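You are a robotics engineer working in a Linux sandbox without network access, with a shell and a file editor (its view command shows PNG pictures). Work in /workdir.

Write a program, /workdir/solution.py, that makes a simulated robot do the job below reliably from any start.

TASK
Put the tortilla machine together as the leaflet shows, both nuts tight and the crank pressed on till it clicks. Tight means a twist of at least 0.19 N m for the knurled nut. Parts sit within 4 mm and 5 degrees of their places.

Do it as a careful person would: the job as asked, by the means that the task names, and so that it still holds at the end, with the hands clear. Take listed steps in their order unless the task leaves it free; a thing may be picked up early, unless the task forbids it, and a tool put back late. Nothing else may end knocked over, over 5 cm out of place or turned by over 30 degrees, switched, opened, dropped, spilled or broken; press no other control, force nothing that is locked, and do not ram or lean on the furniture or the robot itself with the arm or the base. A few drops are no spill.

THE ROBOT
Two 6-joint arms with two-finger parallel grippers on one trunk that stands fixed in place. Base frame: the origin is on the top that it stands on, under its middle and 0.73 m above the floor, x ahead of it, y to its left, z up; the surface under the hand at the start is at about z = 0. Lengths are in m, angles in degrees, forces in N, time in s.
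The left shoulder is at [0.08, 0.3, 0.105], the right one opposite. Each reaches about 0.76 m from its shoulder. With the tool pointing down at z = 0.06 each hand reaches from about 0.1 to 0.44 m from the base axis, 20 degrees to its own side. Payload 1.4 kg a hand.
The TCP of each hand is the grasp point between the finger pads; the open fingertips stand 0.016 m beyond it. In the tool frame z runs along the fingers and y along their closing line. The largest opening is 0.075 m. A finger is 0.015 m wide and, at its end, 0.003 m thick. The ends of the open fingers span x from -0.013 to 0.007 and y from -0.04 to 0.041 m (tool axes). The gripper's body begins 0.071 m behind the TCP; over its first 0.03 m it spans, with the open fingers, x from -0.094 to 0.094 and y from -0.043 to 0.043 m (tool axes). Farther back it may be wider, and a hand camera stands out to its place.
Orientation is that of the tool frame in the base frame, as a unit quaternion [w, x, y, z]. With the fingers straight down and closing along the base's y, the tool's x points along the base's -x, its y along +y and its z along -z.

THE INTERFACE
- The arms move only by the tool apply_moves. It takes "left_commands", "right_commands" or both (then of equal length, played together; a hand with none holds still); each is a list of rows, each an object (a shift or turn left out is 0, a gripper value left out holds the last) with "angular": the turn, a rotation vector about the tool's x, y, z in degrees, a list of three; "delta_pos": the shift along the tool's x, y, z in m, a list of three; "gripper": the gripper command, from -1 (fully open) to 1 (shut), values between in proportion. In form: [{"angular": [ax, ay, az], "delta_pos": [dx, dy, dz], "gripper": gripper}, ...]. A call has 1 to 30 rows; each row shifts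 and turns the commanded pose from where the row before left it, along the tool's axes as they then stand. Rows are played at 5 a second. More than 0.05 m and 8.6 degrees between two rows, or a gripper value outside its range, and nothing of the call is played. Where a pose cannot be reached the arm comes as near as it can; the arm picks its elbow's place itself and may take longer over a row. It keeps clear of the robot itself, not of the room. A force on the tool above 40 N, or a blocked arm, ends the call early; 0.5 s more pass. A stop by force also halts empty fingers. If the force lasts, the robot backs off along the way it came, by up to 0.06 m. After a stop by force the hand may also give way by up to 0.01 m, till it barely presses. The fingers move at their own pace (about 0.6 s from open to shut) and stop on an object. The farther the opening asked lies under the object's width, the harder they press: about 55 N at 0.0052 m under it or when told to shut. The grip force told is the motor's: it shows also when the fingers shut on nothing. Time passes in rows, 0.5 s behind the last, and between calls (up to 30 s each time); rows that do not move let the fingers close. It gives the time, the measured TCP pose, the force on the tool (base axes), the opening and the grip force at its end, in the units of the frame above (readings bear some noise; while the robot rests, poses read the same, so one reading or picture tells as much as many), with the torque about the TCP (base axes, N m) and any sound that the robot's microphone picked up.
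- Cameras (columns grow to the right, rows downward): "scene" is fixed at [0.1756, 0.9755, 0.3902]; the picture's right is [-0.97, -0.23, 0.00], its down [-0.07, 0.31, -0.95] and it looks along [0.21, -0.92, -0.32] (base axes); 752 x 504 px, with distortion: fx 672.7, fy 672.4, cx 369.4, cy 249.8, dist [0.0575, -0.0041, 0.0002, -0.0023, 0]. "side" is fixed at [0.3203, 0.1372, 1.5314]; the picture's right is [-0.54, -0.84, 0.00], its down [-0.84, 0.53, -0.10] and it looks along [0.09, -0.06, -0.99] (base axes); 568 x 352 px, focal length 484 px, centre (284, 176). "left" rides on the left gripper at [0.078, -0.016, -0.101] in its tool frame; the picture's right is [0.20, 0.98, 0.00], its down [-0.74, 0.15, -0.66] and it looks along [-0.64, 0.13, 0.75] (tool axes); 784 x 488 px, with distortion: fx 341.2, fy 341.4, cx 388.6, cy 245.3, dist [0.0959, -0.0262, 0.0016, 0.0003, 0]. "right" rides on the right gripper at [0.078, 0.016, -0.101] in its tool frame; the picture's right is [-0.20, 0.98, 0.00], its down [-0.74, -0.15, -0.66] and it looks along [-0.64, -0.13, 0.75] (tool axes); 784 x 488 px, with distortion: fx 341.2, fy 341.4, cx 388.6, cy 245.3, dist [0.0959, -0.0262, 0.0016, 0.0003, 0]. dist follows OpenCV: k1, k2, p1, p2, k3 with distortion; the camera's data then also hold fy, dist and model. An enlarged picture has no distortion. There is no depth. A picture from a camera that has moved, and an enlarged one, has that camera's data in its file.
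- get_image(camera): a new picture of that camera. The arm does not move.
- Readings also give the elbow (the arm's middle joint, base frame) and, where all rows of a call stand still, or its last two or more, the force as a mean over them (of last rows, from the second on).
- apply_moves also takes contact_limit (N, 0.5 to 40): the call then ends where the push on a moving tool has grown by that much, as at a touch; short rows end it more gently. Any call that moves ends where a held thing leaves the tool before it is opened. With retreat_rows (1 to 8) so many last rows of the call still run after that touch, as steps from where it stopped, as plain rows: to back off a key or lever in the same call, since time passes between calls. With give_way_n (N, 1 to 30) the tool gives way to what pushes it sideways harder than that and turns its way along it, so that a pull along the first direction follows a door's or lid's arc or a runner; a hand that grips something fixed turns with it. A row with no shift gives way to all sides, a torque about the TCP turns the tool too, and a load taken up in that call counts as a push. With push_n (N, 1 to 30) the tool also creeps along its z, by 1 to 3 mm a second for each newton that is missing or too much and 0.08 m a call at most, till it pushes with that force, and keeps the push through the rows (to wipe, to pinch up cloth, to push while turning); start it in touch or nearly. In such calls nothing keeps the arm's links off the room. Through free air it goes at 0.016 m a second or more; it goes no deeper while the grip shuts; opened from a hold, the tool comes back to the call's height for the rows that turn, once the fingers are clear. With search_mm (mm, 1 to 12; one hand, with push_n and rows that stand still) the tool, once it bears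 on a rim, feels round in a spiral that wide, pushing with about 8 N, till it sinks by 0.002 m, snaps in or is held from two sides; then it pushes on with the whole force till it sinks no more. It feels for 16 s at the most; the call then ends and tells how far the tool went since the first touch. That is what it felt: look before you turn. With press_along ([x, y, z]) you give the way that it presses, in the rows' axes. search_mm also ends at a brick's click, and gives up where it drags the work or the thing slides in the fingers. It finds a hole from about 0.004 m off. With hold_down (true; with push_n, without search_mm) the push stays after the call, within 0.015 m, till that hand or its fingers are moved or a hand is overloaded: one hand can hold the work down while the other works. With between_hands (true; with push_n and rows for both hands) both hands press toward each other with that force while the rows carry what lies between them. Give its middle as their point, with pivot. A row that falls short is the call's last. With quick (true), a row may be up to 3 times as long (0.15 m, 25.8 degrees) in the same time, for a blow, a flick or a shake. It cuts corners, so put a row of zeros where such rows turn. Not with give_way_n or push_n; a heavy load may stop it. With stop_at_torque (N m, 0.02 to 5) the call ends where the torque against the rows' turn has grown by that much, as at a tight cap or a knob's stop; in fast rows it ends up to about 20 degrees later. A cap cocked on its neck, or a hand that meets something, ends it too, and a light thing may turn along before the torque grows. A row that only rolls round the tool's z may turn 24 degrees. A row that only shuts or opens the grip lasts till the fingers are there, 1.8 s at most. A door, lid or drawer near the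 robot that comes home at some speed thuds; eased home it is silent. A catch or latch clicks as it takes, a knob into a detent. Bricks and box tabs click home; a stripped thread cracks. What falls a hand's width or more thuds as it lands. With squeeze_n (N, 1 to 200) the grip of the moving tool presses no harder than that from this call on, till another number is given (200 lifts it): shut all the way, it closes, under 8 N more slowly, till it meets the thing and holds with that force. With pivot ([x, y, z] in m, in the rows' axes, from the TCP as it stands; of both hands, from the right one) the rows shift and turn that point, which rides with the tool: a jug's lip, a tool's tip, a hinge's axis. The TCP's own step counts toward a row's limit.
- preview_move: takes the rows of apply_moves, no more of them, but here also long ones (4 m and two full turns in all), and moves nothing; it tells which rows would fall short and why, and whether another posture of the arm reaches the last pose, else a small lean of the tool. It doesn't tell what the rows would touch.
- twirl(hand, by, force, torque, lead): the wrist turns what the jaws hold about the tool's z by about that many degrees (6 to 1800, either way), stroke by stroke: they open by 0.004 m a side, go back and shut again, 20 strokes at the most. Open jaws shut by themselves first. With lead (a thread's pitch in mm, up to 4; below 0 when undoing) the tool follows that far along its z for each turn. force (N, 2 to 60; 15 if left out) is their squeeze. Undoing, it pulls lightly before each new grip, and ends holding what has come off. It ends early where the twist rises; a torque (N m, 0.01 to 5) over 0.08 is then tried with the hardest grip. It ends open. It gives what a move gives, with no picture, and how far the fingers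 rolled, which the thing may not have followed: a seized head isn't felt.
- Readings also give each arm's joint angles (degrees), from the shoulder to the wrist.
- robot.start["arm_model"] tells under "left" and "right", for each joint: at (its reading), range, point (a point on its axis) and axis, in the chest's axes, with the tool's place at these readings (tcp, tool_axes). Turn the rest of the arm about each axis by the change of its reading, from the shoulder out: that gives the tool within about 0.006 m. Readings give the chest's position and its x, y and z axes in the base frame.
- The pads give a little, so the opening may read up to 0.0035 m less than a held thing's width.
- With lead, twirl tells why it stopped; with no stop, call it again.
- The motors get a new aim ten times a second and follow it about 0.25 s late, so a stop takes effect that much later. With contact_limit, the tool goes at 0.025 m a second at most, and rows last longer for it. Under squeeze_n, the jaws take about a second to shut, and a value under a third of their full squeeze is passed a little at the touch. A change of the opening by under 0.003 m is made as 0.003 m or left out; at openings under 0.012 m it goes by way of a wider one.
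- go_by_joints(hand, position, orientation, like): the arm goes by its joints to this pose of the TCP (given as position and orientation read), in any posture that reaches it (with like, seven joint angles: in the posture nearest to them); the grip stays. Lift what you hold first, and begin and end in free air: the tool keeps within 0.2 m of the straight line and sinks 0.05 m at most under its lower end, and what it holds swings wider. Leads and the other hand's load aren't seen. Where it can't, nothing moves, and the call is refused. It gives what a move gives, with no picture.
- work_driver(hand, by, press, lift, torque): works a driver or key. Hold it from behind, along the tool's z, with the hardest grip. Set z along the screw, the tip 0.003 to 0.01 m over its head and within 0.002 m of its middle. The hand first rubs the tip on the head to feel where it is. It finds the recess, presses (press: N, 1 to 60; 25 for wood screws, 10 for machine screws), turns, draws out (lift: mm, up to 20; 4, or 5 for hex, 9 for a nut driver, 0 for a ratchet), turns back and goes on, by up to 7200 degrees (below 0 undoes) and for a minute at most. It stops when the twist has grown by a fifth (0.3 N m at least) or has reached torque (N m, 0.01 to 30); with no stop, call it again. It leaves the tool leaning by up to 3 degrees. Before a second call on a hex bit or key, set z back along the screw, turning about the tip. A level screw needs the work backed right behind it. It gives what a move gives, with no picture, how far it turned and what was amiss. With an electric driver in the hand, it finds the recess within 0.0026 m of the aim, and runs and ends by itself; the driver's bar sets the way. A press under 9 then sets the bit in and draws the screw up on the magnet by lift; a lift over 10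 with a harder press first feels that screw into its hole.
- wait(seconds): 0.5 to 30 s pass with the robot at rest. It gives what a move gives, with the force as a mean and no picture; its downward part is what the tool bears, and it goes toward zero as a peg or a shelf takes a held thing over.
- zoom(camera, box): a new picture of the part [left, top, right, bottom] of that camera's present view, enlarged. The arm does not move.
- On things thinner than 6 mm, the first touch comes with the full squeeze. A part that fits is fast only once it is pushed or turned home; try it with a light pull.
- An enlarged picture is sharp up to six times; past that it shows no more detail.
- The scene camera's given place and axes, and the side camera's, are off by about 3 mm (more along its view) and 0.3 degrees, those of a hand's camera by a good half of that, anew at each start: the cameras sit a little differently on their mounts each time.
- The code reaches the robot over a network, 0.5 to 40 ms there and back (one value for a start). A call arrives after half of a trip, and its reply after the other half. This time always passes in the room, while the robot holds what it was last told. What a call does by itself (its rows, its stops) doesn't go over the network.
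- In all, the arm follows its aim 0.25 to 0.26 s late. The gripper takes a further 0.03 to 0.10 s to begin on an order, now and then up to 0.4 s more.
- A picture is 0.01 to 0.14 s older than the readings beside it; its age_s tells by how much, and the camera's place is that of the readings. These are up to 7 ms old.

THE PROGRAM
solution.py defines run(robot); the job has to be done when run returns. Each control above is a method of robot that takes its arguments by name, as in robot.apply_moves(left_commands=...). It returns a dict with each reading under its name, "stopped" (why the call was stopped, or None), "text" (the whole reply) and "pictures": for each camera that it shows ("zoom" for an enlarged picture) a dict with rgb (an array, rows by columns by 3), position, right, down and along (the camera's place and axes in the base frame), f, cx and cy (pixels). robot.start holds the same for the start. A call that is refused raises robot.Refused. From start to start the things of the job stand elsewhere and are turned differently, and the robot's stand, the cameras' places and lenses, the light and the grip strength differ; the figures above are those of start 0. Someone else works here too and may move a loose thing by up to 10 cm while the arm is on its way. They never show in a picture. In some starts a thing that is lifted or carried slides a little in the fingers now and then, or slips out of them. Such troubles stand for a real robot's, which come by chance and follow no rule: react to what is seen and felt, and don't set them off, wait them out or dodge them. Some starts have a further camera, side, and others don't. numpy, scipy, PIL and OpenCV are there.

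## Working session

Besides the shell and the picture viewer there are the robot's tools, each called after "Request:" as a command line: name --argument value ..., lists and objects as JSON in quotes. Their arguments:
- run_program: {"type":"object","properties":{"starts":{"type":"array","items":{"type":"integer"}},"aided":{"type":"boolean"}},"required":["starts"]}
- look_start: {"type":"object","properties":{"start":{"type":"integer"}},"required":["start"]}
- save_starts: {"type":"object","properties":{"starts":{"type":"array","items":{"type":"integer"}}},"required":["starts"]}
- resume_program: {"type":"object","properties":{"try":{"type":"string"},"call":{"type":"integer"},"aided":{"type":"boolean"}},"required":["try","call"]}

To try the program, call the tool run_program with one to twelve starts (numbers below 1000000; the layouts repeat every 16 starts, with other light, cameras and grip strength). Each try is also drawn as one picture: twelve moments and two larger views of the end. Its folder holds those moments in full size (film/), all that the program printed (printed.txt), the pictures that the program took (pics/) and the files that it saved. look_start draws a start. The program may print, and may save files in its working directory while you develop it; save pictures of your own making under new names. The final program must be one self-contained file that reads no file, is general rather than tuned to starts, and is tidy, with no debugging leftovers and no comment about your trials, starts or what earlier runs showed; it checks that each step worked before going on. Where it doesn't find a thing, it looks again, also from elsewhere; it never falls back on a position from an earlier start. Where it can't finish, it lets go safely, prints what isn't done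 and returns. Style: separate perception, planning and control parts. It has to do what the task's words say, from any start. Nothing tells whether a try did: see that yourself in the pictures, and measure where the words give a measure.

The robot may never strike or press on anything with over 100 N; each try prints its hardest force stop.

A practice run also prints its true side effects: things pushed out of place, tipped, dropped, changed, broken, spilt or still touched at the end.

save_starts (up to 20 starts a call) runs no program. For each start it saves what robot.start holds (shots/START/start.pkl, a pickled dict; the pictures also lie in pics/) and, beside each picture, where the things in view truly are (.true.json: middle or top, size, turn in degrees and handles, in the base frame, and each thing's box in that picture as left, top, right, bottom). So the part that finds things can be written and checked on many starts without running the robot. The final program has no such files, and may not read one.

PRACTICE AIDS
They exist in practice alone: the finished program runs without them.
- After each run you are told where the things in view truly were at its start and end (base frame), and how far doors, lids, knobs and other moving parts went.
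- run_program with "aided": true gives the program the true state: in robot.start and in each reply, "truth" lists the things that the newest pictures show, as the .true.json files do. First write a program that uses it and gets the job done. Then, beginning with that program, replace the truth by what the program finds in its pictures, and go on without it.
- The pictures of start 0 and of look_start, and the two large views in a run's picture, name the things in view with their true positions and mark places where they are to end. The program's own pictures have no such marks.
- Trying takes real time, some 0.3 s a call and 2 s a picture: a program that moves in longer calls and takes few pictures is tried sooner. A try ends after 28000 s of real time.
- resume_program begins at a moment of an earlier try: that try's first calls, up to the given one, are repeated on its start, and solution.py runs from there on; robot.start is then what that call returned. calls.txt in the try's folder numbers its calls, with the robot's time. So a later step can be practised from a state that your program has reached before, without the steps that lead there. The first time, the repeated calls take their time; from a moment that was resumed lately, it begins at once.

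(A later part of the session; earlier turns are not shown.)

View /workdir/v/end_right.jpg

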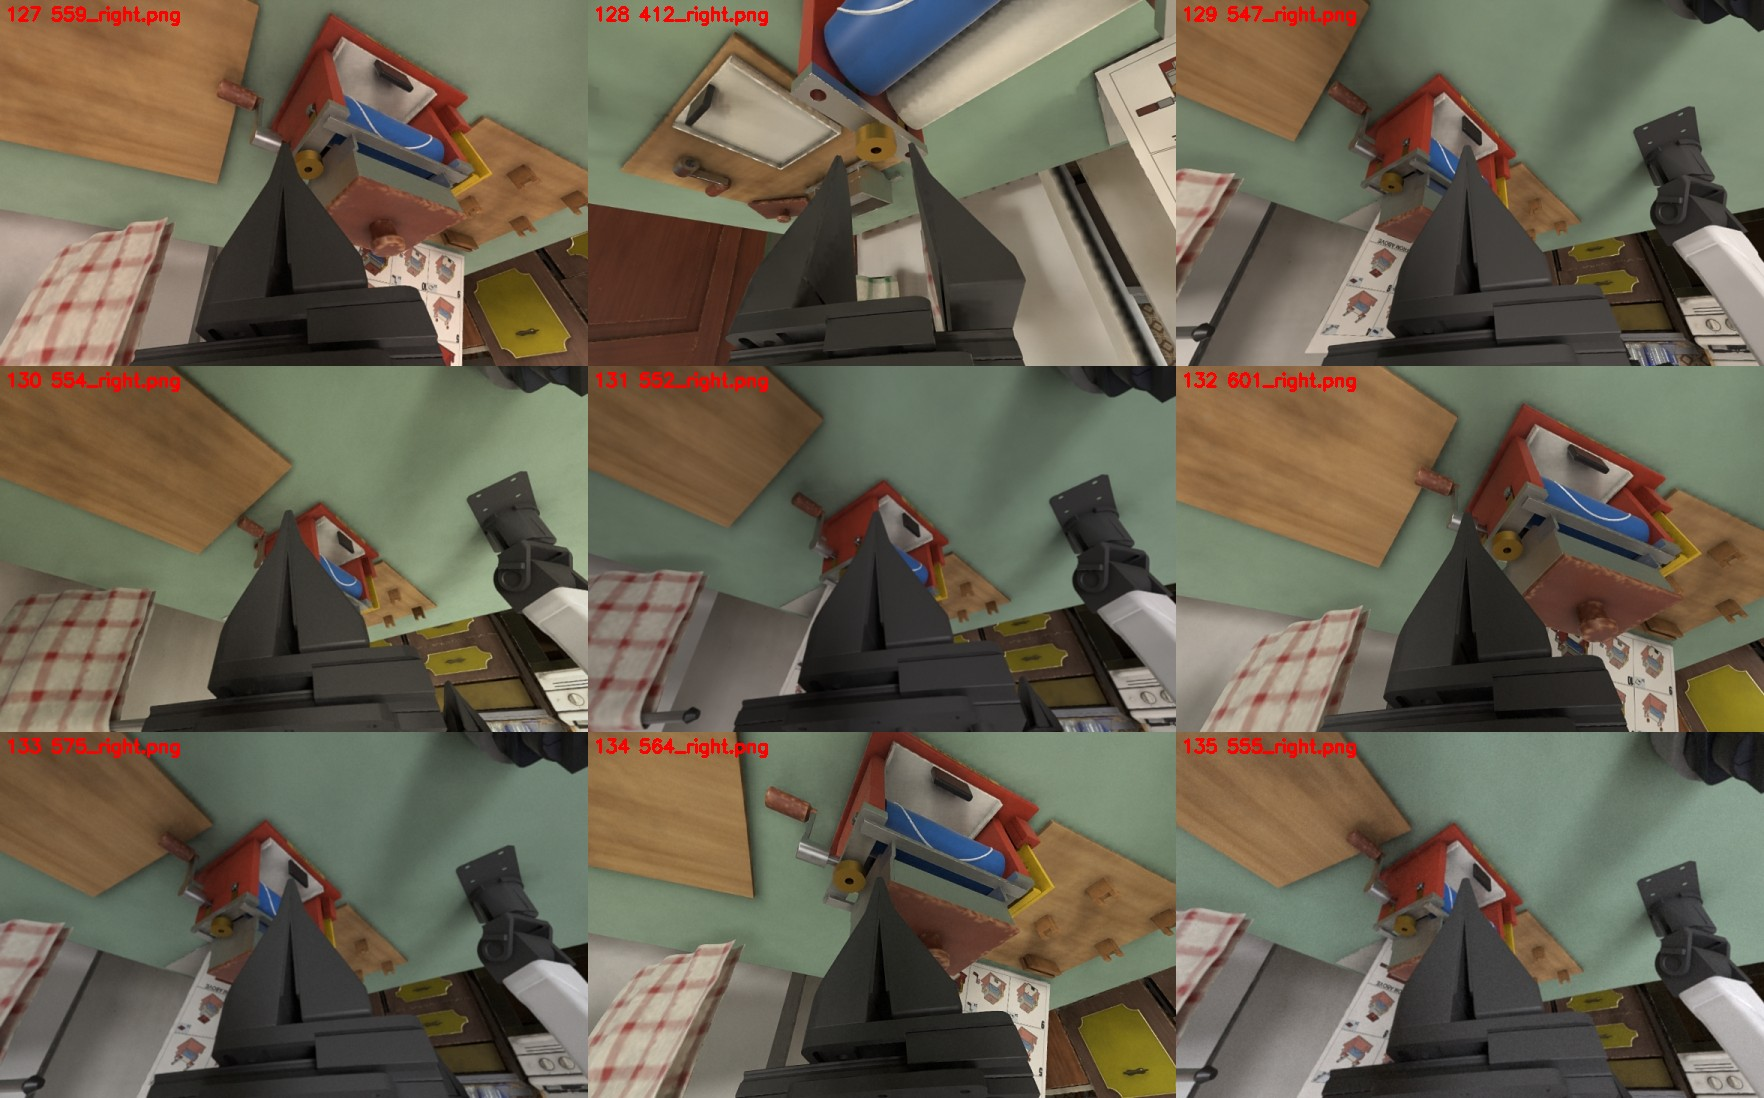

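Request:
run_program --starts '[128,357,356,336,308,385,367,319,332]' --aided true

```text
start 128: the program ran to its end; ended at 921 s after 514 calls; force stops 0; side effects: none; picture: runs/047_start128/film.png
truly, at the start (base frame, m): tortilla machine frame middle [0.325, 0.045, 0.062], turned -90.0 degrees; white roller middle [0.375, 0.353, 0.035], turned -180.0 degrees; blue roller middle [0.295, 0.364, 0.035], turned -180.0 degrees; bearing bar middle [0.446, 0.171, 0.018], turned 153.0 degrees; bearing bar middle [0.432, 0.434, 0.022], turned -174.0 degrees; gear guard middle [0.469, 0.385, 0.058], turned 0.0 degrees; dough hopper middle [0.494, -0.234, 0.032], turned -93.0 degrees; hopper lid middle [0.462, -0.392, 0.025], turned -128.0 degrees; tortilla slide middle [0.323, -0.198, 0.023], turned -94.0 degrees; knurled nut middle [0.436, 0.292, 0.016], turned 30.0 degrees; knurled nut middle [0.289, 0.2, 0.016], turned -90.0 degrees; machine crank middle [0.315, -0.356, 0.018], turned -4.0 degrees; parts board middle [0.38, 0.315, 0.02], turned -90.0 degrees; parts board middle [0.375, -0.277, 0.004], turned -94.0 degrees; tortilla machine leaflet middle [0.625, 0.3, 0.133], turned -90.0 degrees; glass cloth middle [0.665, -0.192, 0.151], its own corners [[0.763, -0.255, 0.049], [0.587, -0.117, 0.047], [0.576, -0.129, 0.05], [0.745, -0.27, 0.05]], 13% lying open
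truly, at the end (base frame, m): tortilla machine frame middle [0.325, 0.045, 0.062], turned -90.0 degrees; white roller middle [0.349, 0.028, 0.08], turned 180.0 degrees; blue roller middle [0.302, 0.039, 0.08], turned 180.0 degrees; bearing bar middle [0.324, -0.036, 0.099], turned -90.0 degrees; bearing bar middle [0.325, 0.101, 0.099], turned 89.0 degrees; gear guard middle [0.325, 0.122, 0.061], turned -90.0 degrees; dough hopper middle [0.325, 0.033, 0.131], turned -90.0 degrees; hopper lid middle [0.325, 0.033, 0.168], turned -90.0 degrees; tortilla slide middle [0.321, 0.032, 0.027], turned -90.0 degrees; knurled nut middle [0.325, 0.101, 0.12], turned -79.0 degrees; machine crank middle [0.347, -0.085, 0.054], turned 180.0 degrees; parts board middle [0.379, 0.315, 0.02], turned -90.0 degrees; parts board middle [0.375, -0.277, 0.004], turned -94.0 degrees; tortilla machine leaflet middle [0.625, 0.3, 0.133], turned -90.0 degrees; pot cloth middle [0.656, -0.434, 0.222], its own corners [[0.739, -0.352, 0.134], [0.563, -0.482, 0.12], [0.57, -0.512, 0.143], [0.751, -0.377, 0.127]], 14% lying open; second towel arm middle [0.657, -0.306, 0.28], turned to 77.0 degrees (shut 0.0, open 122.0)
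truly, parts that move: second towel arm turns from 0 (shut) to 122 (open) degrees: 77 at the start, 77 to 77 on the way, 77 at the end; third towel arm turns from 0 (shut) to 122 (open) degrees: 117 at the start, 117 to 117 on the way, 117 at the end; lowest towel arm turns from 0 (shut) to 122 (open) degrees: 42 at the start, 42 to 42 on the way, 42 at the end

start 357: the program ran to its end; ended at 1105 s after 587 calls; force stops 0; side effects: none; picture: runs/047_start357/film.png
truly, at the start (base frame, m): tortilla machine frame middle [0.325, 0.045, 0.062], turned -90.0 degrees; white roller middle [0.375, 0.353, 0.035], turned -180.0 degrees; blue roller middle [0.295, 0.364, 0.035], turned -180.0 degrees; bearing bar middle [0.44, 0.24, 0.022], turned -90.0 degrees; bearing bar middle [0.44, 0.188, 0.022], turned -90.0 degrees; gear guard middle [0.469, 0.385, 0.058], turned 0.0 degrees; dough hopper middle [0.485, -0.192, 0.034], turned -98.0 degrees; hopper lid middle [0.51, -0.352, 0.025], turned 50.0 degrees; tortilla slide middle [0.36, -0.167, 0.023], turned -98.0 degrees; knurled nut middle [0.345, 0.2, 0.016], turned -90.0 degrees; knurled nut middle [0.289, 0.2, 0.016], turned -90.0 degrees; machine crank middle [0.342, -0.324, 0.018], turned -8.0 degrees; parts board middle [0.38, 0.315, 0.02], turned -90.0 degrees; parts board middle [0.406, -0.249, 0.004], turned -98.0 degrees; tortilla machine leaflet middle [0.625, 0.3, 0.133], turned -90.0 degrees; glass cloth middle [0.665, -0.192, 0.151], its own corners [[0.763, -0.255, 0.049], [0.587, -0.117, 0.047], [0.576, -0.129, 0.05], [0.745, -0.27, 0.05]], 13% lying open
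truly, at the end (base frame, m): tortilla machine frame middle [0.325, 0.045, 0.062], turned -90.0 degrees; white roller middle [0.348, 0.027, 0.08], turned -180.0 degrees; blue roller middle [0.301, 0.037, 0.08], turned -180.0 degrees; bearing bar middle [0.324, -0.036, 0.099], turned 91.0 degrees; bearing bar middle [0.326, 0.1, 0.1], turned 90.0 degrees; gear guard middle [0.324, 0.122, 0.061], turned -90.0 degrees; dough hopper middle [0.325, 0.032, 0.131], turned -91.0 degrees; hopper lid middle [0.325, 0.032, 0.168], turned 90.0 degrees; tortilla slide middle [0.321, 0.032, 0.027], turned -90.0 degrees; knurled nut middle [0.325, 0.101, 0.12], turned 50.0 degrees; knurled nut middle [0.325, -0.035, 0.12], turned -148.0 degrees; machine crank middle [0.35, -0.085, 0.054], turned 0.0 degrees; parts board middle [0.38, 0.315, 0.02], turned -90.0 degrees; parts board middle [0.407, -0.249, 0.004], turned -98.0 degrees; pot cloth middle [0.656, -0.434, 0.222], its own corners [[0.739, -0.352, 0.134], [0.563, -0.482, 0.12], [0.57, -0.512, 0.143], [0.751, -0.377, 0.127]], 14% lying open; tortilla machine leaflet middle [0.625, 0.3, 0.133], turned -90.0 degrees
truly, parts that move: second towel arm turns from 0 (shut) to 122 (open) degrees: 77 at the start, 77 to 77 on the way, 77 at the end; third towel arm turns from 0 (shut) to 122 (open) degrees: 117 at the start, 117 to 117 on the way, 117 at the end; lowest towel arm turns from 0 (shut) to 122 (open) degrees: 42 at the start, 42 to 42 on the way, 42 at the end
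bearing bar: the left hand was stopped (stopped in row 8 (left hand): the held thing left the tool; the commanded pose is now the measured one)
bearing bar: the bearing bar is not where it was

start 356: the program ran to its end; ended at 944 s after 518 calls; force stops 0; side effects: none; picture: runs/047_start356/film.png
truly, at the start (base frame, m): tortilla machine frame middle [0.325, -0.005, 0.062], turned -90.0 degrees; white roller middle [0.375, 0.303, 0.035], turned -180.0 degrees; blue roller middle [0.295, 0.314, 0.035], turned -180.0 degrees; bearing bar middle [0.44, 0.19, 0.022], turned -90.0 degrees; bearing bar middle [0.44, 0.138, 0.022], turned -90.0 degrees; gear guard middle [0.469, 0.335, 0.058], turned 0.0 degrees; dough hopper middle [0.471, -0.251, 0.034], turned -96.0 degrees; hopper lid middle [0.431, -0.46, 0.025], turned 90.0 degrees; tortilla slide middle [0.345, -0.23, 0.023], turned -96.0 degrees; knurled nut middle [0.446, 0.249, 0.016], turned 143.0 degrees; knurled nut middle [0.236, 0.229, 0.008], turned -120.0 degrees; machine crank middle [0.331, -0.387, 0.018], turned -6.0 degrees; parts board middle [0.38, 0.265, 0.02], turned -90.0 degrees; parts board middle [0.393, -0.31, 0.004], turned -96.0 degrees; tortilla machine leaflet middle [0.62, 0.242, 0.133], turned -90.0 degrees; glass cloth middle [0.665, -0.242, 0.151], its own corners [[0.763, -0.305, 0.049], [0.587, -0.167, 0.047], [0.576, -0.179, 0.05], [0.745, -0.32, 0.05]], 13% lying open
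truly, at the end (base frame, m): tortilla machine frame middle [0.325, -0.005, 0.062], turned -90.0 degrees; white roller middle [0.349, -0.022, 0.08], turned 180.0 degrees; blue roller middle [0.302, -0.013, 0.08], turned 180.0 degrees; bearing bar middle [0.326, 0.05, 0.099], turned -90.0 degrees; bearing bar middle [0.324, -0.086, 0.099], turned -90.0 degrees; gear guard middle [0.325, 0.073, 0.062], turned -90.0 degrees; dough hopper middle [0.326, -0.018, 0.131], turned -90.0 degrees; hopper lid middle [0.326, -0.017, 0.168], turned 89.0 degrees; tortilla slide middle [0.321, -0.018, 0.027], turned -90.0 degrees; knurled nut middle [0.325, 0.051, 0.12], turned 147.0 degrees; machine crank middle [0.347, -0.135, 0.054], turned 180.0 degrees; parts board middle [0.393, -0.31, 0.004], turned -96.0 degrees; parts board middle [0.38, 0.265, 0.02], turned -90.0 degrees; pot cloth middle [0.656, -0.484, 0.222], its own corners [[0.739, -0.402, 0.134], [0.563, -0.532, 0.12], [0.57, -0.562, 0.143], [0.751, -0.427, 0.127]], 14% lying open; second towel arm middle [0.657, -0.356, 0.28], turned to 77.0 degrees (shut 0.0, open 122.0); tortilla machine leaflet middle [0.62, 0.242, 0.133], turned -90.0 degrees
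truly, parts that move: second towel arm turns from 0 (shut) to 122 (open) degrees: 77 at the start, 77 to 77 on the way, 77 at the end; lowest towel arm turns from 0 (shut) to 122 (open) degrees: 42 at the start, 42 to 42 on the way, 42 at the end; third towel arm turns from 0 (shut) to 122 (open) degrees: 117 at the start, 117 to 117 on the way, 117 at the end

start 336: the program ran to its end; ended at 1052 s after 587 calls; force stops 0; side effects: none; picture: runs/047_start336/film.png
truly, at the start (base frame, m): tortilla machine frame middle [0.325, 0.045, 0.062], turned -90.0 degrees; white roller middle [0.375, 0.353, 0.035], turned -180.0 degrees; blue roller middle [0.295, 0.364, 0.035], turned -180.0 degrees; bearing bar middle [0.446, 0.171, 0.018], turned 153.0 degrees; bearing bar middle [0.432, 0.434, 0.022], turned -174.0 degrees; gear guard middle [0.469, 0.385, 0.058], turned 0.0 degrees; dough hopper middle [0.494, -0.234, 0.032], turned -93.0 degrees; hopper lid middle [0.462, -0.392, 0.025], turned -128.0 degrees; tortilla slide middle [0.323, -0.198, 0.023], turned -94.0 degrees; knurled nut middle [0.436, 0.292, 0.016], turned 30.0 degrees; knurled nut middle [0.289, 0.2, 0.016], turned -90.0 degrees; machine crank middle [0.315, -0.356, 0.018], turned -4.0 degrees; parts board middle [0.38, 0.315, 0.02], turned -90.0 degrees; parts board middle [0.375, -0.277, 0.004], turned -94.0 degrees; tortilla machine leaflet middle [0.625, 0.3, 0.133], turned -90.0 degrees; glass cloth middle [0.665, -0.192, 0.151], its own corners [[0.763, -0.255, 0.049], [0.587, -0.117, 0.047], [0.576, -0.129, 0.05], [0.745, -0.27, 0.05]], 13% lying open
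truly, at the end (base frame, m): tortilla machine frame middle [0.325, 0.045, 0.062], turned -90.0 degrees; white roller middle [0.349, 0.028, 0.08], turned 180.0 degrees; blue roller middle [0.302, 0.037, 0.08], turned 180.0 degrees; bearing bar middle [0.325, -0.035, 0.099], turned -90.0 degrees; bearing bar middle [0.324, 0.102, 0.099], turned 89.0 degrees; gear guard middle [0.325, 0.124, 0.062], turned -90.0 degrees; dough hopper middle [0.325, 0.034, 0.131], turned -90.0 degrees; hopper lid middle [0.325, 0.034, 0.168], turned -90.0 degrees; tortilla slide middle [0.321, 0.032, 0.027], turned -90.0 degrees; knurled nut middle [0.325, 0.101, 0.12], turned -152.0 degrees; knurled nut middle [0.325, -0.035, 0.12], turned -86.0 degrees; machine crank middle [0.348, -0.085, 0.054], turned 179.0 degrees; parts board middle [0.381, 0.315, 0.02], turned -90.0 degrees; parts board middle [0.375, -0.277, 0.004], turned -94.0 degrees; tortilla machine leaflet middle [0.625, 0.3, 0.133], turned -90.0 degrees; pot cloth middle [0.656, -0.434, 0.222], its own corners [[0.739, -0.352, 0.134], [0.563, -0.482, 0.12], [0.57, -0.512, 0.143], [0.751, -0.377, 0.127]], 14% lying open
truly, parts that move: second towel arm turns from 0 (shut) to 122 (open) degrees: 77 at the start, 77 to 77 on the way, 77 at the end; third towel arm turns from 0 (shut) to 122 (open) degrees: 117 at the start, 117 to 117 on the way, 117 at the end; lowest towel arm turns from 0 (shut) to 122 (open) degrees: 42 at the start, 42 to 42 on the way, 42 at the end

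start 308: the program ran to its end; ended at 915 s after 500 calls; force stops 0; side effects: none; picture: runs/047_start308/film.png
truly, at the start (base frame, m): tortilla machine frame middle [0.325, -0.005, 0.062], turned -90.0 degrees; white roller middle [0.375, 0.303, 0.035], turned -180.0 degrees; blue roller middle [0.295, 0.314, 0.035], turned -180.0 degrees; bearing bar middle [0.44, 0.19, 0.022], turned -90.0 degrees; bearing bar middle [0.44, 0.138, 0.022], turned -90.0 degrees; gear guard middle [0.469, 0.335, 0.058], turned 0.0 degrees; dough hopper middle [0.471, -0.251, 0.034], turned -96.0 degrees; hopper lid middle [0.431, -0.46, 0.025], turned 90.0 degrees; tortilla slide middle [0.345, -0.23, 0.023], turned -96.0 degrees; knurled nut middle [0.446, 0.249, 0.016], turned 143.0 degrees; knurled nut middle [0.236, 0.229, 0.008], turned -120.0 degrees; machine crank middle [0.331, -0.387, 0.018], turned -6.0 degrees; parts board middle [0.38, 0.265, 0.02], turned -90.0 degrees; parts board middle [0.393, -0.31, 0.004], turned -96.0 degrees; tortilla machine leaflet middle [0.62, 0.242, 0.133], turned -90.0 degrees; glass cloth middle [0.665, -0.242, 0.151], its own corners [[0.763, -0.305, 0.049], [0.587, -0.167, 0.047], [0.576, -0.179, 0.05], [0.745, -0.32, 0.05]], 13% lying open
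truly, at the end (base frame, m): tortilla machine frame middle [0.325, -0.005, 0.062], turned -90.0 degrees; white roller middle [0.349, -0.022, 0.08], turned 180.0 degrees; blue roller middle [0.302, -0.013, 0.08], turned 180.0 degrees; bearing bar middle [0.325, -0.086, 0.099], turned -90.0 degrees; bearing bar middle [0.325, 0.05, 0.099], turned -90.0 degrees; gear guard middle [0.324, 0.073, 0.062], turned -90.0 degrees; dough hopper middle [0.324, -0.017, 0.131], turned -90.0 degrees; hopper lid middle [0.324, -0.017, 0.168], turned 90.0 degrees; tortilla slide middle [0.321, -0.018, 0.027], turned -90.0 degrees; knurled nut middle [0.325, -0.085, 0.12], turned 58.0 degrees; knurled nut middle [0.325, 0.051, 0.12], turned 49.0 degrees; machine crank middle [0.348, -0.135, 0.054], turned 179.0 degrees; parts board middle [0.393, -0.31, 0.004], turned -96.0 degrees; parts board middle [0.38, 0.265, 0.02], turned -90.0 degrees; pot cloth middle [0.656, -0.484, 0.222], its own corners [[0.739, -0.402, 0.134], [0.563, -0.532, 0.12], [0.57, -0.562, 0.143], [0.751, -0.427, 0.127]], 14% lying open; second towel arm middle [0.657, -0.356, 0.28], turned to 77.0 degrees (shut 0.0, open 122.0)
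truly, parts that move: second towel arm turns from 0 (shut) to 122 (open) degrees: 77 at the start, 77 to 77 on the way, 77 at the end; lowest towel arm turns from 0 (shut) to 122 (open) degrees: 42 at the start, 42 to 42 on the way, 42 at the end

start 385: the program ran to its end; ended at 551 s after 286 calls; force stops 0; side effects: tm nut0 is still touched; picture: runs/047_start385/film.png
truly, at the start (base frame, m): tortilla machine frame middle [0.325, 0.045, 0.062], turned -90.0 degrees; white roller middle [0.375, 0.353, 0.035], turned -180.0 degrees; blue roller middle [0.295, 0.364, 0.035], turned -180.0 degrees; bearing bar middle [0.44, 0.24, 0.022], turned -90.0 degrees; bearing bar middle [0.454, 0.166, 0.022], turned 86.0 degrees; gear guard middle [0.469, 0.385, 0.058], turned 0.0 degrees; dough hopper middle [0.459, -0.188, 0.034], turned -81.0 degrees; hopper lid middle [0.487, -0.379, 0.025], turned -48.0 degrees; tortilla slide middle [0.332, -0.2, 0.023], turned -81.0 degrees; knurled nut middle [0.345, 0.2, 0.016], turned -90.0 degrees; knurled nut middle [0.289, 0.2, 0.016], turned -90.0 degrees; machine crank middle [0.358, -0.355, 0.018], turned 9.0 degrees; parts board middle [0.38, 0.315, 0.02], turned -90.0 degrees; parts board middle [0.399, -0.265, 0.004], turned -81.0 degrees; tortilla machine leaflet middle [0.625, 0.3, 0.133], turned -90.0 degrees; glass cloth middle [0.665, -0.192, 0.151], its own corners [[0.763, -0.255, 0.049], [0.587, -0.117, 0.047], [0.576, -0.129, 0.05], [0.745, -0.27, 0.05]], 13% lying open
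truly, at the end (base frame, m): tortilla machine frame middle [0.325, 0.045, 0.062], turned -90.0 degrees; white roller middle [0.349, 0.026, 0.08], turned 180.0 degrees; blue roller middle [0.301, 0.038, 0.08], turned -180.0 degrees; bearing bar middle [0.325, 0.1, 0.1], turned -90.0 degrees; bearing bar middle [0.325, -0.036, 0.1], turned 90.0 degrees; gear guard middle [0.471, 0.386, 0.057], turned 0.0 degrees; dough hopper middle [0.459, -0.188, 0.034], turned -81.0 degrees; hopper lid middle [0.487, -0.379, 0.025], turned -48.0 degrees; tortilla slide middle [0.332, -0.2, 0.023], turned -81.0 degrees; knurled nut middle [0.262, 0.416, 0.197], turned -89.0 degrees; knurled nut middle [0.325, 0.101, 0.12], turned -88.0 degrees; machine crank middle [0.358, -0.355, 0.018], turned 9.0 degrees; parts board middle [0.382, 0.315, 0.02], turned -90.0 degrees; parts board middle [0.399, -0.265, 0.004], turned -81.0 degrees; tortilla machine leaflet middle [0.625, 0.3, 0.133], turned -90.0 degrees; pot cloth middle [0.656, -0.434, 0.222], its own corners [[0.739, -0.352, 0.134], [0.563, -0.482, 0.12], [0.57, -0.512, 0.143], [0.751, -0.377, 0.127]], 14% lying open
truly, parts that move: second towel arm turns from 0 (shut) to 122 (open) degrees: 77 at the start, 77 to 77 on the way, 77 at the end
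nut: the left hand was stopped (stopped in row 6 (left hand): the held thing left the tool; the commanded pose is now the measured one)
nut: the nut cannot be gripped where it seems to lie
nut: there is no place to set the nut down
nut: there is no place to set the nut down
nut: there is no place to set the nut down
nut: there is no place to set the nut down
nut: there is no place to set the nut down
nut: there is no place to set the nut down
there is no place to set the nut down
there is no place to set the nut down
there is no place to set the nut down

start 367: the program ran to its end; ended at 1266 s after 592 calls; force stops 0; side effects: none; picture: runs/047_start367/film.png
truly, at the start (base frame, m): tortilla machine frame middle [0.325, -0.005, 0.062], turned -90.0 degrees; white roller middle [0.379, 0.322, 0.035], turned -179.0 degrees; blue roller middle [0.299, 0.332, 0.035], turned -179.0 degrees; bearing bar middle [0.445, 0.209, 0.022], turned -90.0 degrees; bearing bar middle [0.451, 0.128, 0.018], turned -28.0 degrees; gear guard middle [0.473, 0.354, 0.058], turned 0.0 degrees; dough hopper middle [0.476, -0.215, 0.034], turned -84.0 degrees; hopper lid middle [0.503, -0.422, 0.025], turned -77.0 degrees; tortilla slide middle [0.349, -0.221, 0.023], turned -84.0 degrees; knurled nut middle [0.386, 0.126, 0.011], turned -175.0 degrees; knurled nut middle [0.294, 0.168, 0.016], turned -90.0 degrees; machine crank middle [0.369, -0.378, 0.018], turned 6.0 degrees; parts board middle [0.384, 0.284, 0.02], turned -90.0 degrees; parts board middle [0.414, -0.29, 0.004], turned -84.0 degrees; tortilla machine leaflet middle [0.625, 0.25, 0.133], turned -90.0 degrees; glass cloth middle [0.665, -0.242, 0.151], its own corners [[0.763,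 -0.305, 0.049], [0.587, -0.167, 0.047], [0.576, -0.179, 0.05], [0.745, -0.32, 0.05]], 13% lying open
truly, at the end (base frame, m): tortilla machine frame middle [0.325, -0.005, 0.062], turned -90.0 degrees; white roller middle [0.349, -0.025, 0.08], turned -180.0 degrees; blue roller middle [0.301, -0.014, 0.08], turned -180.0 degrees; bearing bar middle [0.326, 0.05, 0.099], turned -90.0 degrees; bearing bar middle [0.324, -0.086, 0.1], turned 90.0 degrees; gear guard middle [0.473, 0.354, 0.058], turned 0.0 degrees; dough hopper middle [0.476, -0.215, 0.034], turned -84.0 degrees; hopper lid middle [0.503, -0.422, 0.025], turned -77.0 degrees; tortilla slide middle [0.349, -0.221, 0.023], turned -84.0 degrees; knurled nut middle [0.386, 0.126, 0.011], turned -175.0 degrees; knurled nut middle [0.325, 0.051, 0.12], turned -69.0 degrees; machine crank middle [0.369, -0.378, 0.018], turned 6.0 degrees; parts board middle [0.384, 0.284, 0.02], turned -90.0 degrees; parts board middle [0.414, -0.29, 0.004], turned -84.0 degrees; pot cloth middle [0.656, -0.484, 0.222], its own corners [[0.739, -0.402, 0.134], [0.563, -0.532, 0.12], [0.57, -0.562, 0.143], [0.751, -0.427, 0.127]], 14% lying open; second towel arm middle [0.657, -0.356, 0.28], turned to 77.0 degrees (shut 0.0, open 122.0)
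truly, parts that move: second towel arm turns from 0 (shut) to 122 (open) degrees: 77 at the start, 77 to 77 on the way, 77 at the end; lowest towel arm turns from 0 (shut) to 122 (open) degrees: 42 at the start, 42 to 42 on the way, 42 at the end
nut: no nut is to be seen
nut: no nut is to be seen
nut: no nut is to be seen
nut: no nut is to be seen
nut: no nut is to be seen
nut: no nut is to be seen
nut: no nut is to be seen
nut: no nut is to be seen

start 319: the program ran to its end; ended at 1126 s after 610 calls; force stops 0; side effects: none; picture: runs/047_start319/film.png
truly, at the start (base frame, m): tortilla machine frame middle [0.325, -0.005, 0.062], turned -90.0 degrees; white roller middle [0.379, 0.322, 0.035], turned -179.0 degrees; blue roller middle [0.299, 0.332, 0.035], turned -179.0 degrees; bearing bar middle [0.445, 0.209, 0.022], turned -90.0 degrees; bearing bar middle [0.451, 0.128, 0.018], turned -28.0 degrees; gear guard middle [0.473, 0.354, 0.058], turned 0.0 degrees; dough hopper middle [0.476, -0.215, 0.034], turned -84.0 degrees; hopper lid middle [0.503, -0.422, 0.025], turned -77.0 degrees; tortilla slide middle [0.349, -0.221, 0.023], turned -84.0 degrees; knurled nut middle [0.386, 0.126, 0.011], turned -175.0 degrees; knurled nut middle [0.294, 0.168, 0.016], turned -90.0 degrees; machine crank middle [0.369, -0.378, 0.018], turned 6.0 degrees; parts board middle [0.384, 0.284, 0.02], turned -90.0 degrees; parts board middle [0.414, -0.29, 0.004], turned -84.0 degrees; tortilla machine leaflet middle [0.625, 0.25, 0.133], turned -90.0 degrees; glass cloth middle [0.665, -0.242, 0.151], its own corners [[0.763, -0.305, 0.049], [0.587, -0.167, 0.047], [0.576, -0.179, 0.05], [0.745, -0.32, 0.05]], 13% lying open
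truly, at the end (base frame, m): tortilla machine frame middle [0.325, -0.005, 0.062], turned -90.0 degrees; white roller middle [0.349, -0.023, 0.08], turned 180.0 degrees; blue roller middle [0.302, -0.014, 0.08], turned 180.0 degrees; bearing bar middle [0.326, -0.086, 0.099], turned -89.0 degrees; bearing bar middle [0.326, 0.05, 0.1], turned 90.0 degrees; gear guard middle [0.324, 0.073, 0.062], turned -90.0 degrees; dough hopper middle [0.326, -0.018, 0.131], turned -90.0 degrees; hopper lid middle [0.325, -0.018, 0.168], turned -90.0 degrees; tortilla slide middle [0.321, -0.018, 0.027], turned -90.0 degrees; knurled nut middle [0.325, -0.085, 0.12], turned 29.0 degrees; knurled nut middle [0.325, 0.051, 0.12], turned -9.0 degrees; machine crank middle [0.348, -0.135, 0.054], turned 180.0 degrees; parts board middle [0.384, 0.284, 0.02], turned -90.0 degrees; parts board middle [0.414, -0.29, 0.004], turned -84.0 degrees; pot cloth middle [0.656, -0.484, 0.222], its own corners [[0.739, -0.402, 0.134], [0.563, -0.532, 0.12], [0.57, -0.562, 0.143], [0.751, -0.427, 0.127]], 14% lying open; second towel arm middle [0.657, -0.356, 0.28], turned to 77.0 degrees (shut 0.0, open 122.0)
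truly, parts that move: second towel arm turns from 0 (shut) to 122 (open) degrees: 77 at the start, 77 to 77 on the way, 77 at the end; lowest towel arm turns from 0 (shut) to 122 (open) degrees: 42 at the start, 42 to 42 on the way, 42 at the end; third towel arm turns from 0 (shut) to 122 (open) degrees: 117 at the start, 117 to 117 on the way, 117 at the end
nut: the left hand was stopped (stopped in row 14 (left hand): the held thing left the tool; the commanded pose is now the measured one)

start 332: the program ran to its end; ended at 1170 s after 655 calls; force stops 0; side effects: none; picture: runs/047_start332/film.png
truly, at the start (base frame, m): tortilla machine frame middle [0.325, 0.145, 0.062], turned -90.0 degrees; white roller middle [0.375, 0.453, 0.035], turned -180.0 degrees; blue roller middle [0.295, 0.464, 0.035], turned -180.0 degrees; bearing bar middle [0.44, 0.34, 0.022], turned -90.0 degrees; bearing bar middle [0.44, 0.288, 0.022], turned -90.0 degrees; gear guard middle [0.469, 0.485, 0.058], turned 0.0 degrees; dough hopper middle [0.476, -0.136, 0.034], turned -92.0 degrees; hopper lid middle [0.438, -0.308, 0.025], turned -96.0 degrees; tortilla slide middle [0.349, -0.125, 0.023], turned -92.0 degrees; knurled nut middle [0.427, 0.387, 0.016], turned 108.0 degrees; knurled nut middle [0.289, 0.3, 0.016], turned -90.0 degrees; machine crank middle [0.348, -0.284, 0.018], turned -2.0 degrees; parts board middle [0.404, -0.202, 0.004], turned -92.0 degrees; parts board middle [0.38, 0.415, 0.02], turned -90.0 degrees; tortilla machine leaflet middle [0.623, 0.414, 0.133], turned -89.0 degrees; pot cloth middle [0.656, -0.334, 0.222], its own corners [[0.739, -0.252, 0.134], [0.563, -0.382, 0.12], [0.57, -0.412, 0.143], [0.751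, -0.277, 0.127]], 14% lying open
truly, at the end (base frame, m): tortilla machine frame middle [0.325, 0.145, 0.062], turned -90.0 degrees; white roller middle [0.349, 0.127, 0.08], turned 180.0 degrees; blue roller middle [0.302, 0.138, 0.08], turned 180.0 degrees; bearing bar middle [0.324, 0.2, 0.099], turned -90.0 degrees; bearing bar middle [0.325, 0.064, 0.099], turned -90.0 degrees; gear guard middle [0.324, 0.222, 0.061], turned -90.0 degrees; dough hopper middle [0.325, 0.131, 0.131], turned -89.0 degrees; hopper lid middle [0.325, 0.132, 0.168], turned -89.0 degrees; tortilla slide middle [0.321, 0.133, 0.027], turned -90.0 degrees; knurled nut middle [0.325, 0.201, 0.12], turned 76.0 degrees; machine crank middle [0.348, 0.015, 0.054], turned 180.0 degrees; parts board middle [0.38, 0.415, 0.02], turned -90.0 degrees; parts board middle [0.404, -0.202, 0.004], turned -92.0 degrees; tortilla machine leaflet middle [0.623, 0.414, 0.133], turned -89.0 degrees; pot cloth middle [0.656, -0.334, 0.222], its own corners [[0.739, -0.252, 0.134], [0.563, -0.382, 0.12], [0.57, -0.412, 0.143], [0.751, -0.277, 0.127]], 14% lying open
truly, parts that move: second towel arm turns from 0 (shut) to 122 (open) degrees: 77 at the start, 77 to 77 on the way, 77 at the end; third towel arm turns from 0 (shut) to 122 (open) degrees: 117 at the start, 117 to 117 on the way, 117 at the end; lowest towel arm turns from 0 (shut) to 122 (open) degrees: 42 at the start, 42 to 42 on the way, 42 at the end
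crank: the crank is not where it was
crank: the right hand was stopped (stopped in row 15 (right hand): the held thing left the tool; the commanded pose is now the measured one)
crank: no crank is to be seen
```

```bash
cd /workdir && ls && wc -l src/*.py
```

```text
__pycache__
arms.pkl
build.py
chaos.py
crop.py
devrun.py
devtools.py
dl.py
dv.py
e1.py
e2.py
e3.py
e4.py
e5.py
e6.py
e7.py
endviews.py
ev.sh
kin0.py
lg.sh
lib0.py
light.pkl
m_frame.py
m_grip.py
m_p1.py
m_p2.py
m_p3.py
m_roll.py
meas.py
mont.py
o1.txt
o2.txt
ovs.py
p1.py
p10.py
p11.py
p12.py
p13.py
p14.py
p15.py
p16.py
p17.py
p18.py
p19.py
p2.py
p20.py
p21.py
p22.py
p23.py
p24.py
p25.py
p26.py
p3.py
p4.py
p5.py
p6.py
p7.py
p8.py
p9.py
pics
probe.py
replay.py
runs
sh.sh
sheet.py
shots
sol_020.py
sol_023.py
sol_built_027.py
sol_built_030.py
sol_built_033.py
sol_built_034.py
sol_built_040.py
sol_full.py
sol_mix.py
solution.py
src
src_025
src_030
src_033
src_034
src_038
src_040
start0
sub.py
t1.py
t10.py
t11.py
t12.py
t13.py
t14.py
t15.py
t16.py
t17.py
t18.py
t19.py
t2.py
t20.py
t21.py
t22.py
t23.py
t24.py
t25.py
t26.py
t27.py
t28.py
t29.py
t3.py
t30.py
t31.py
t32.py
t33.py
t34.py
t35.py
t36.py
t37.py
t38.py
t39.py
t4.py
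t40.py
t41.py
t42.py
t43.py
t44.py
t45.py
t46.py
t47.py
t48.py
t49.py
t5.py
t50.py
t51.py
t52.py
t53.py
t54.py
t55.py
t56.py
t57.py
t58.py
t59.py
t6.py
t60.py
t61.py
t62.py
t63.py
t64.py
t65.py
t66.py
t67.py
t7.py
t70.py
t71.py
t72.py
t73.py
t74.py
t8.py
t80.py
t81.py
t82.py
t9.py
tab.py
tidy.py
truth.py
v
   227 src/a_geom.py
   170 src/b_models.py
    96 src/c_kin.py
   310 src/d_vision.py
   179 src/e_world.py
   334 src/f_sight.py
   614 src/g_plan.py
   130 src/h_control.py
   678 src/i_job.py
  2738 total
```

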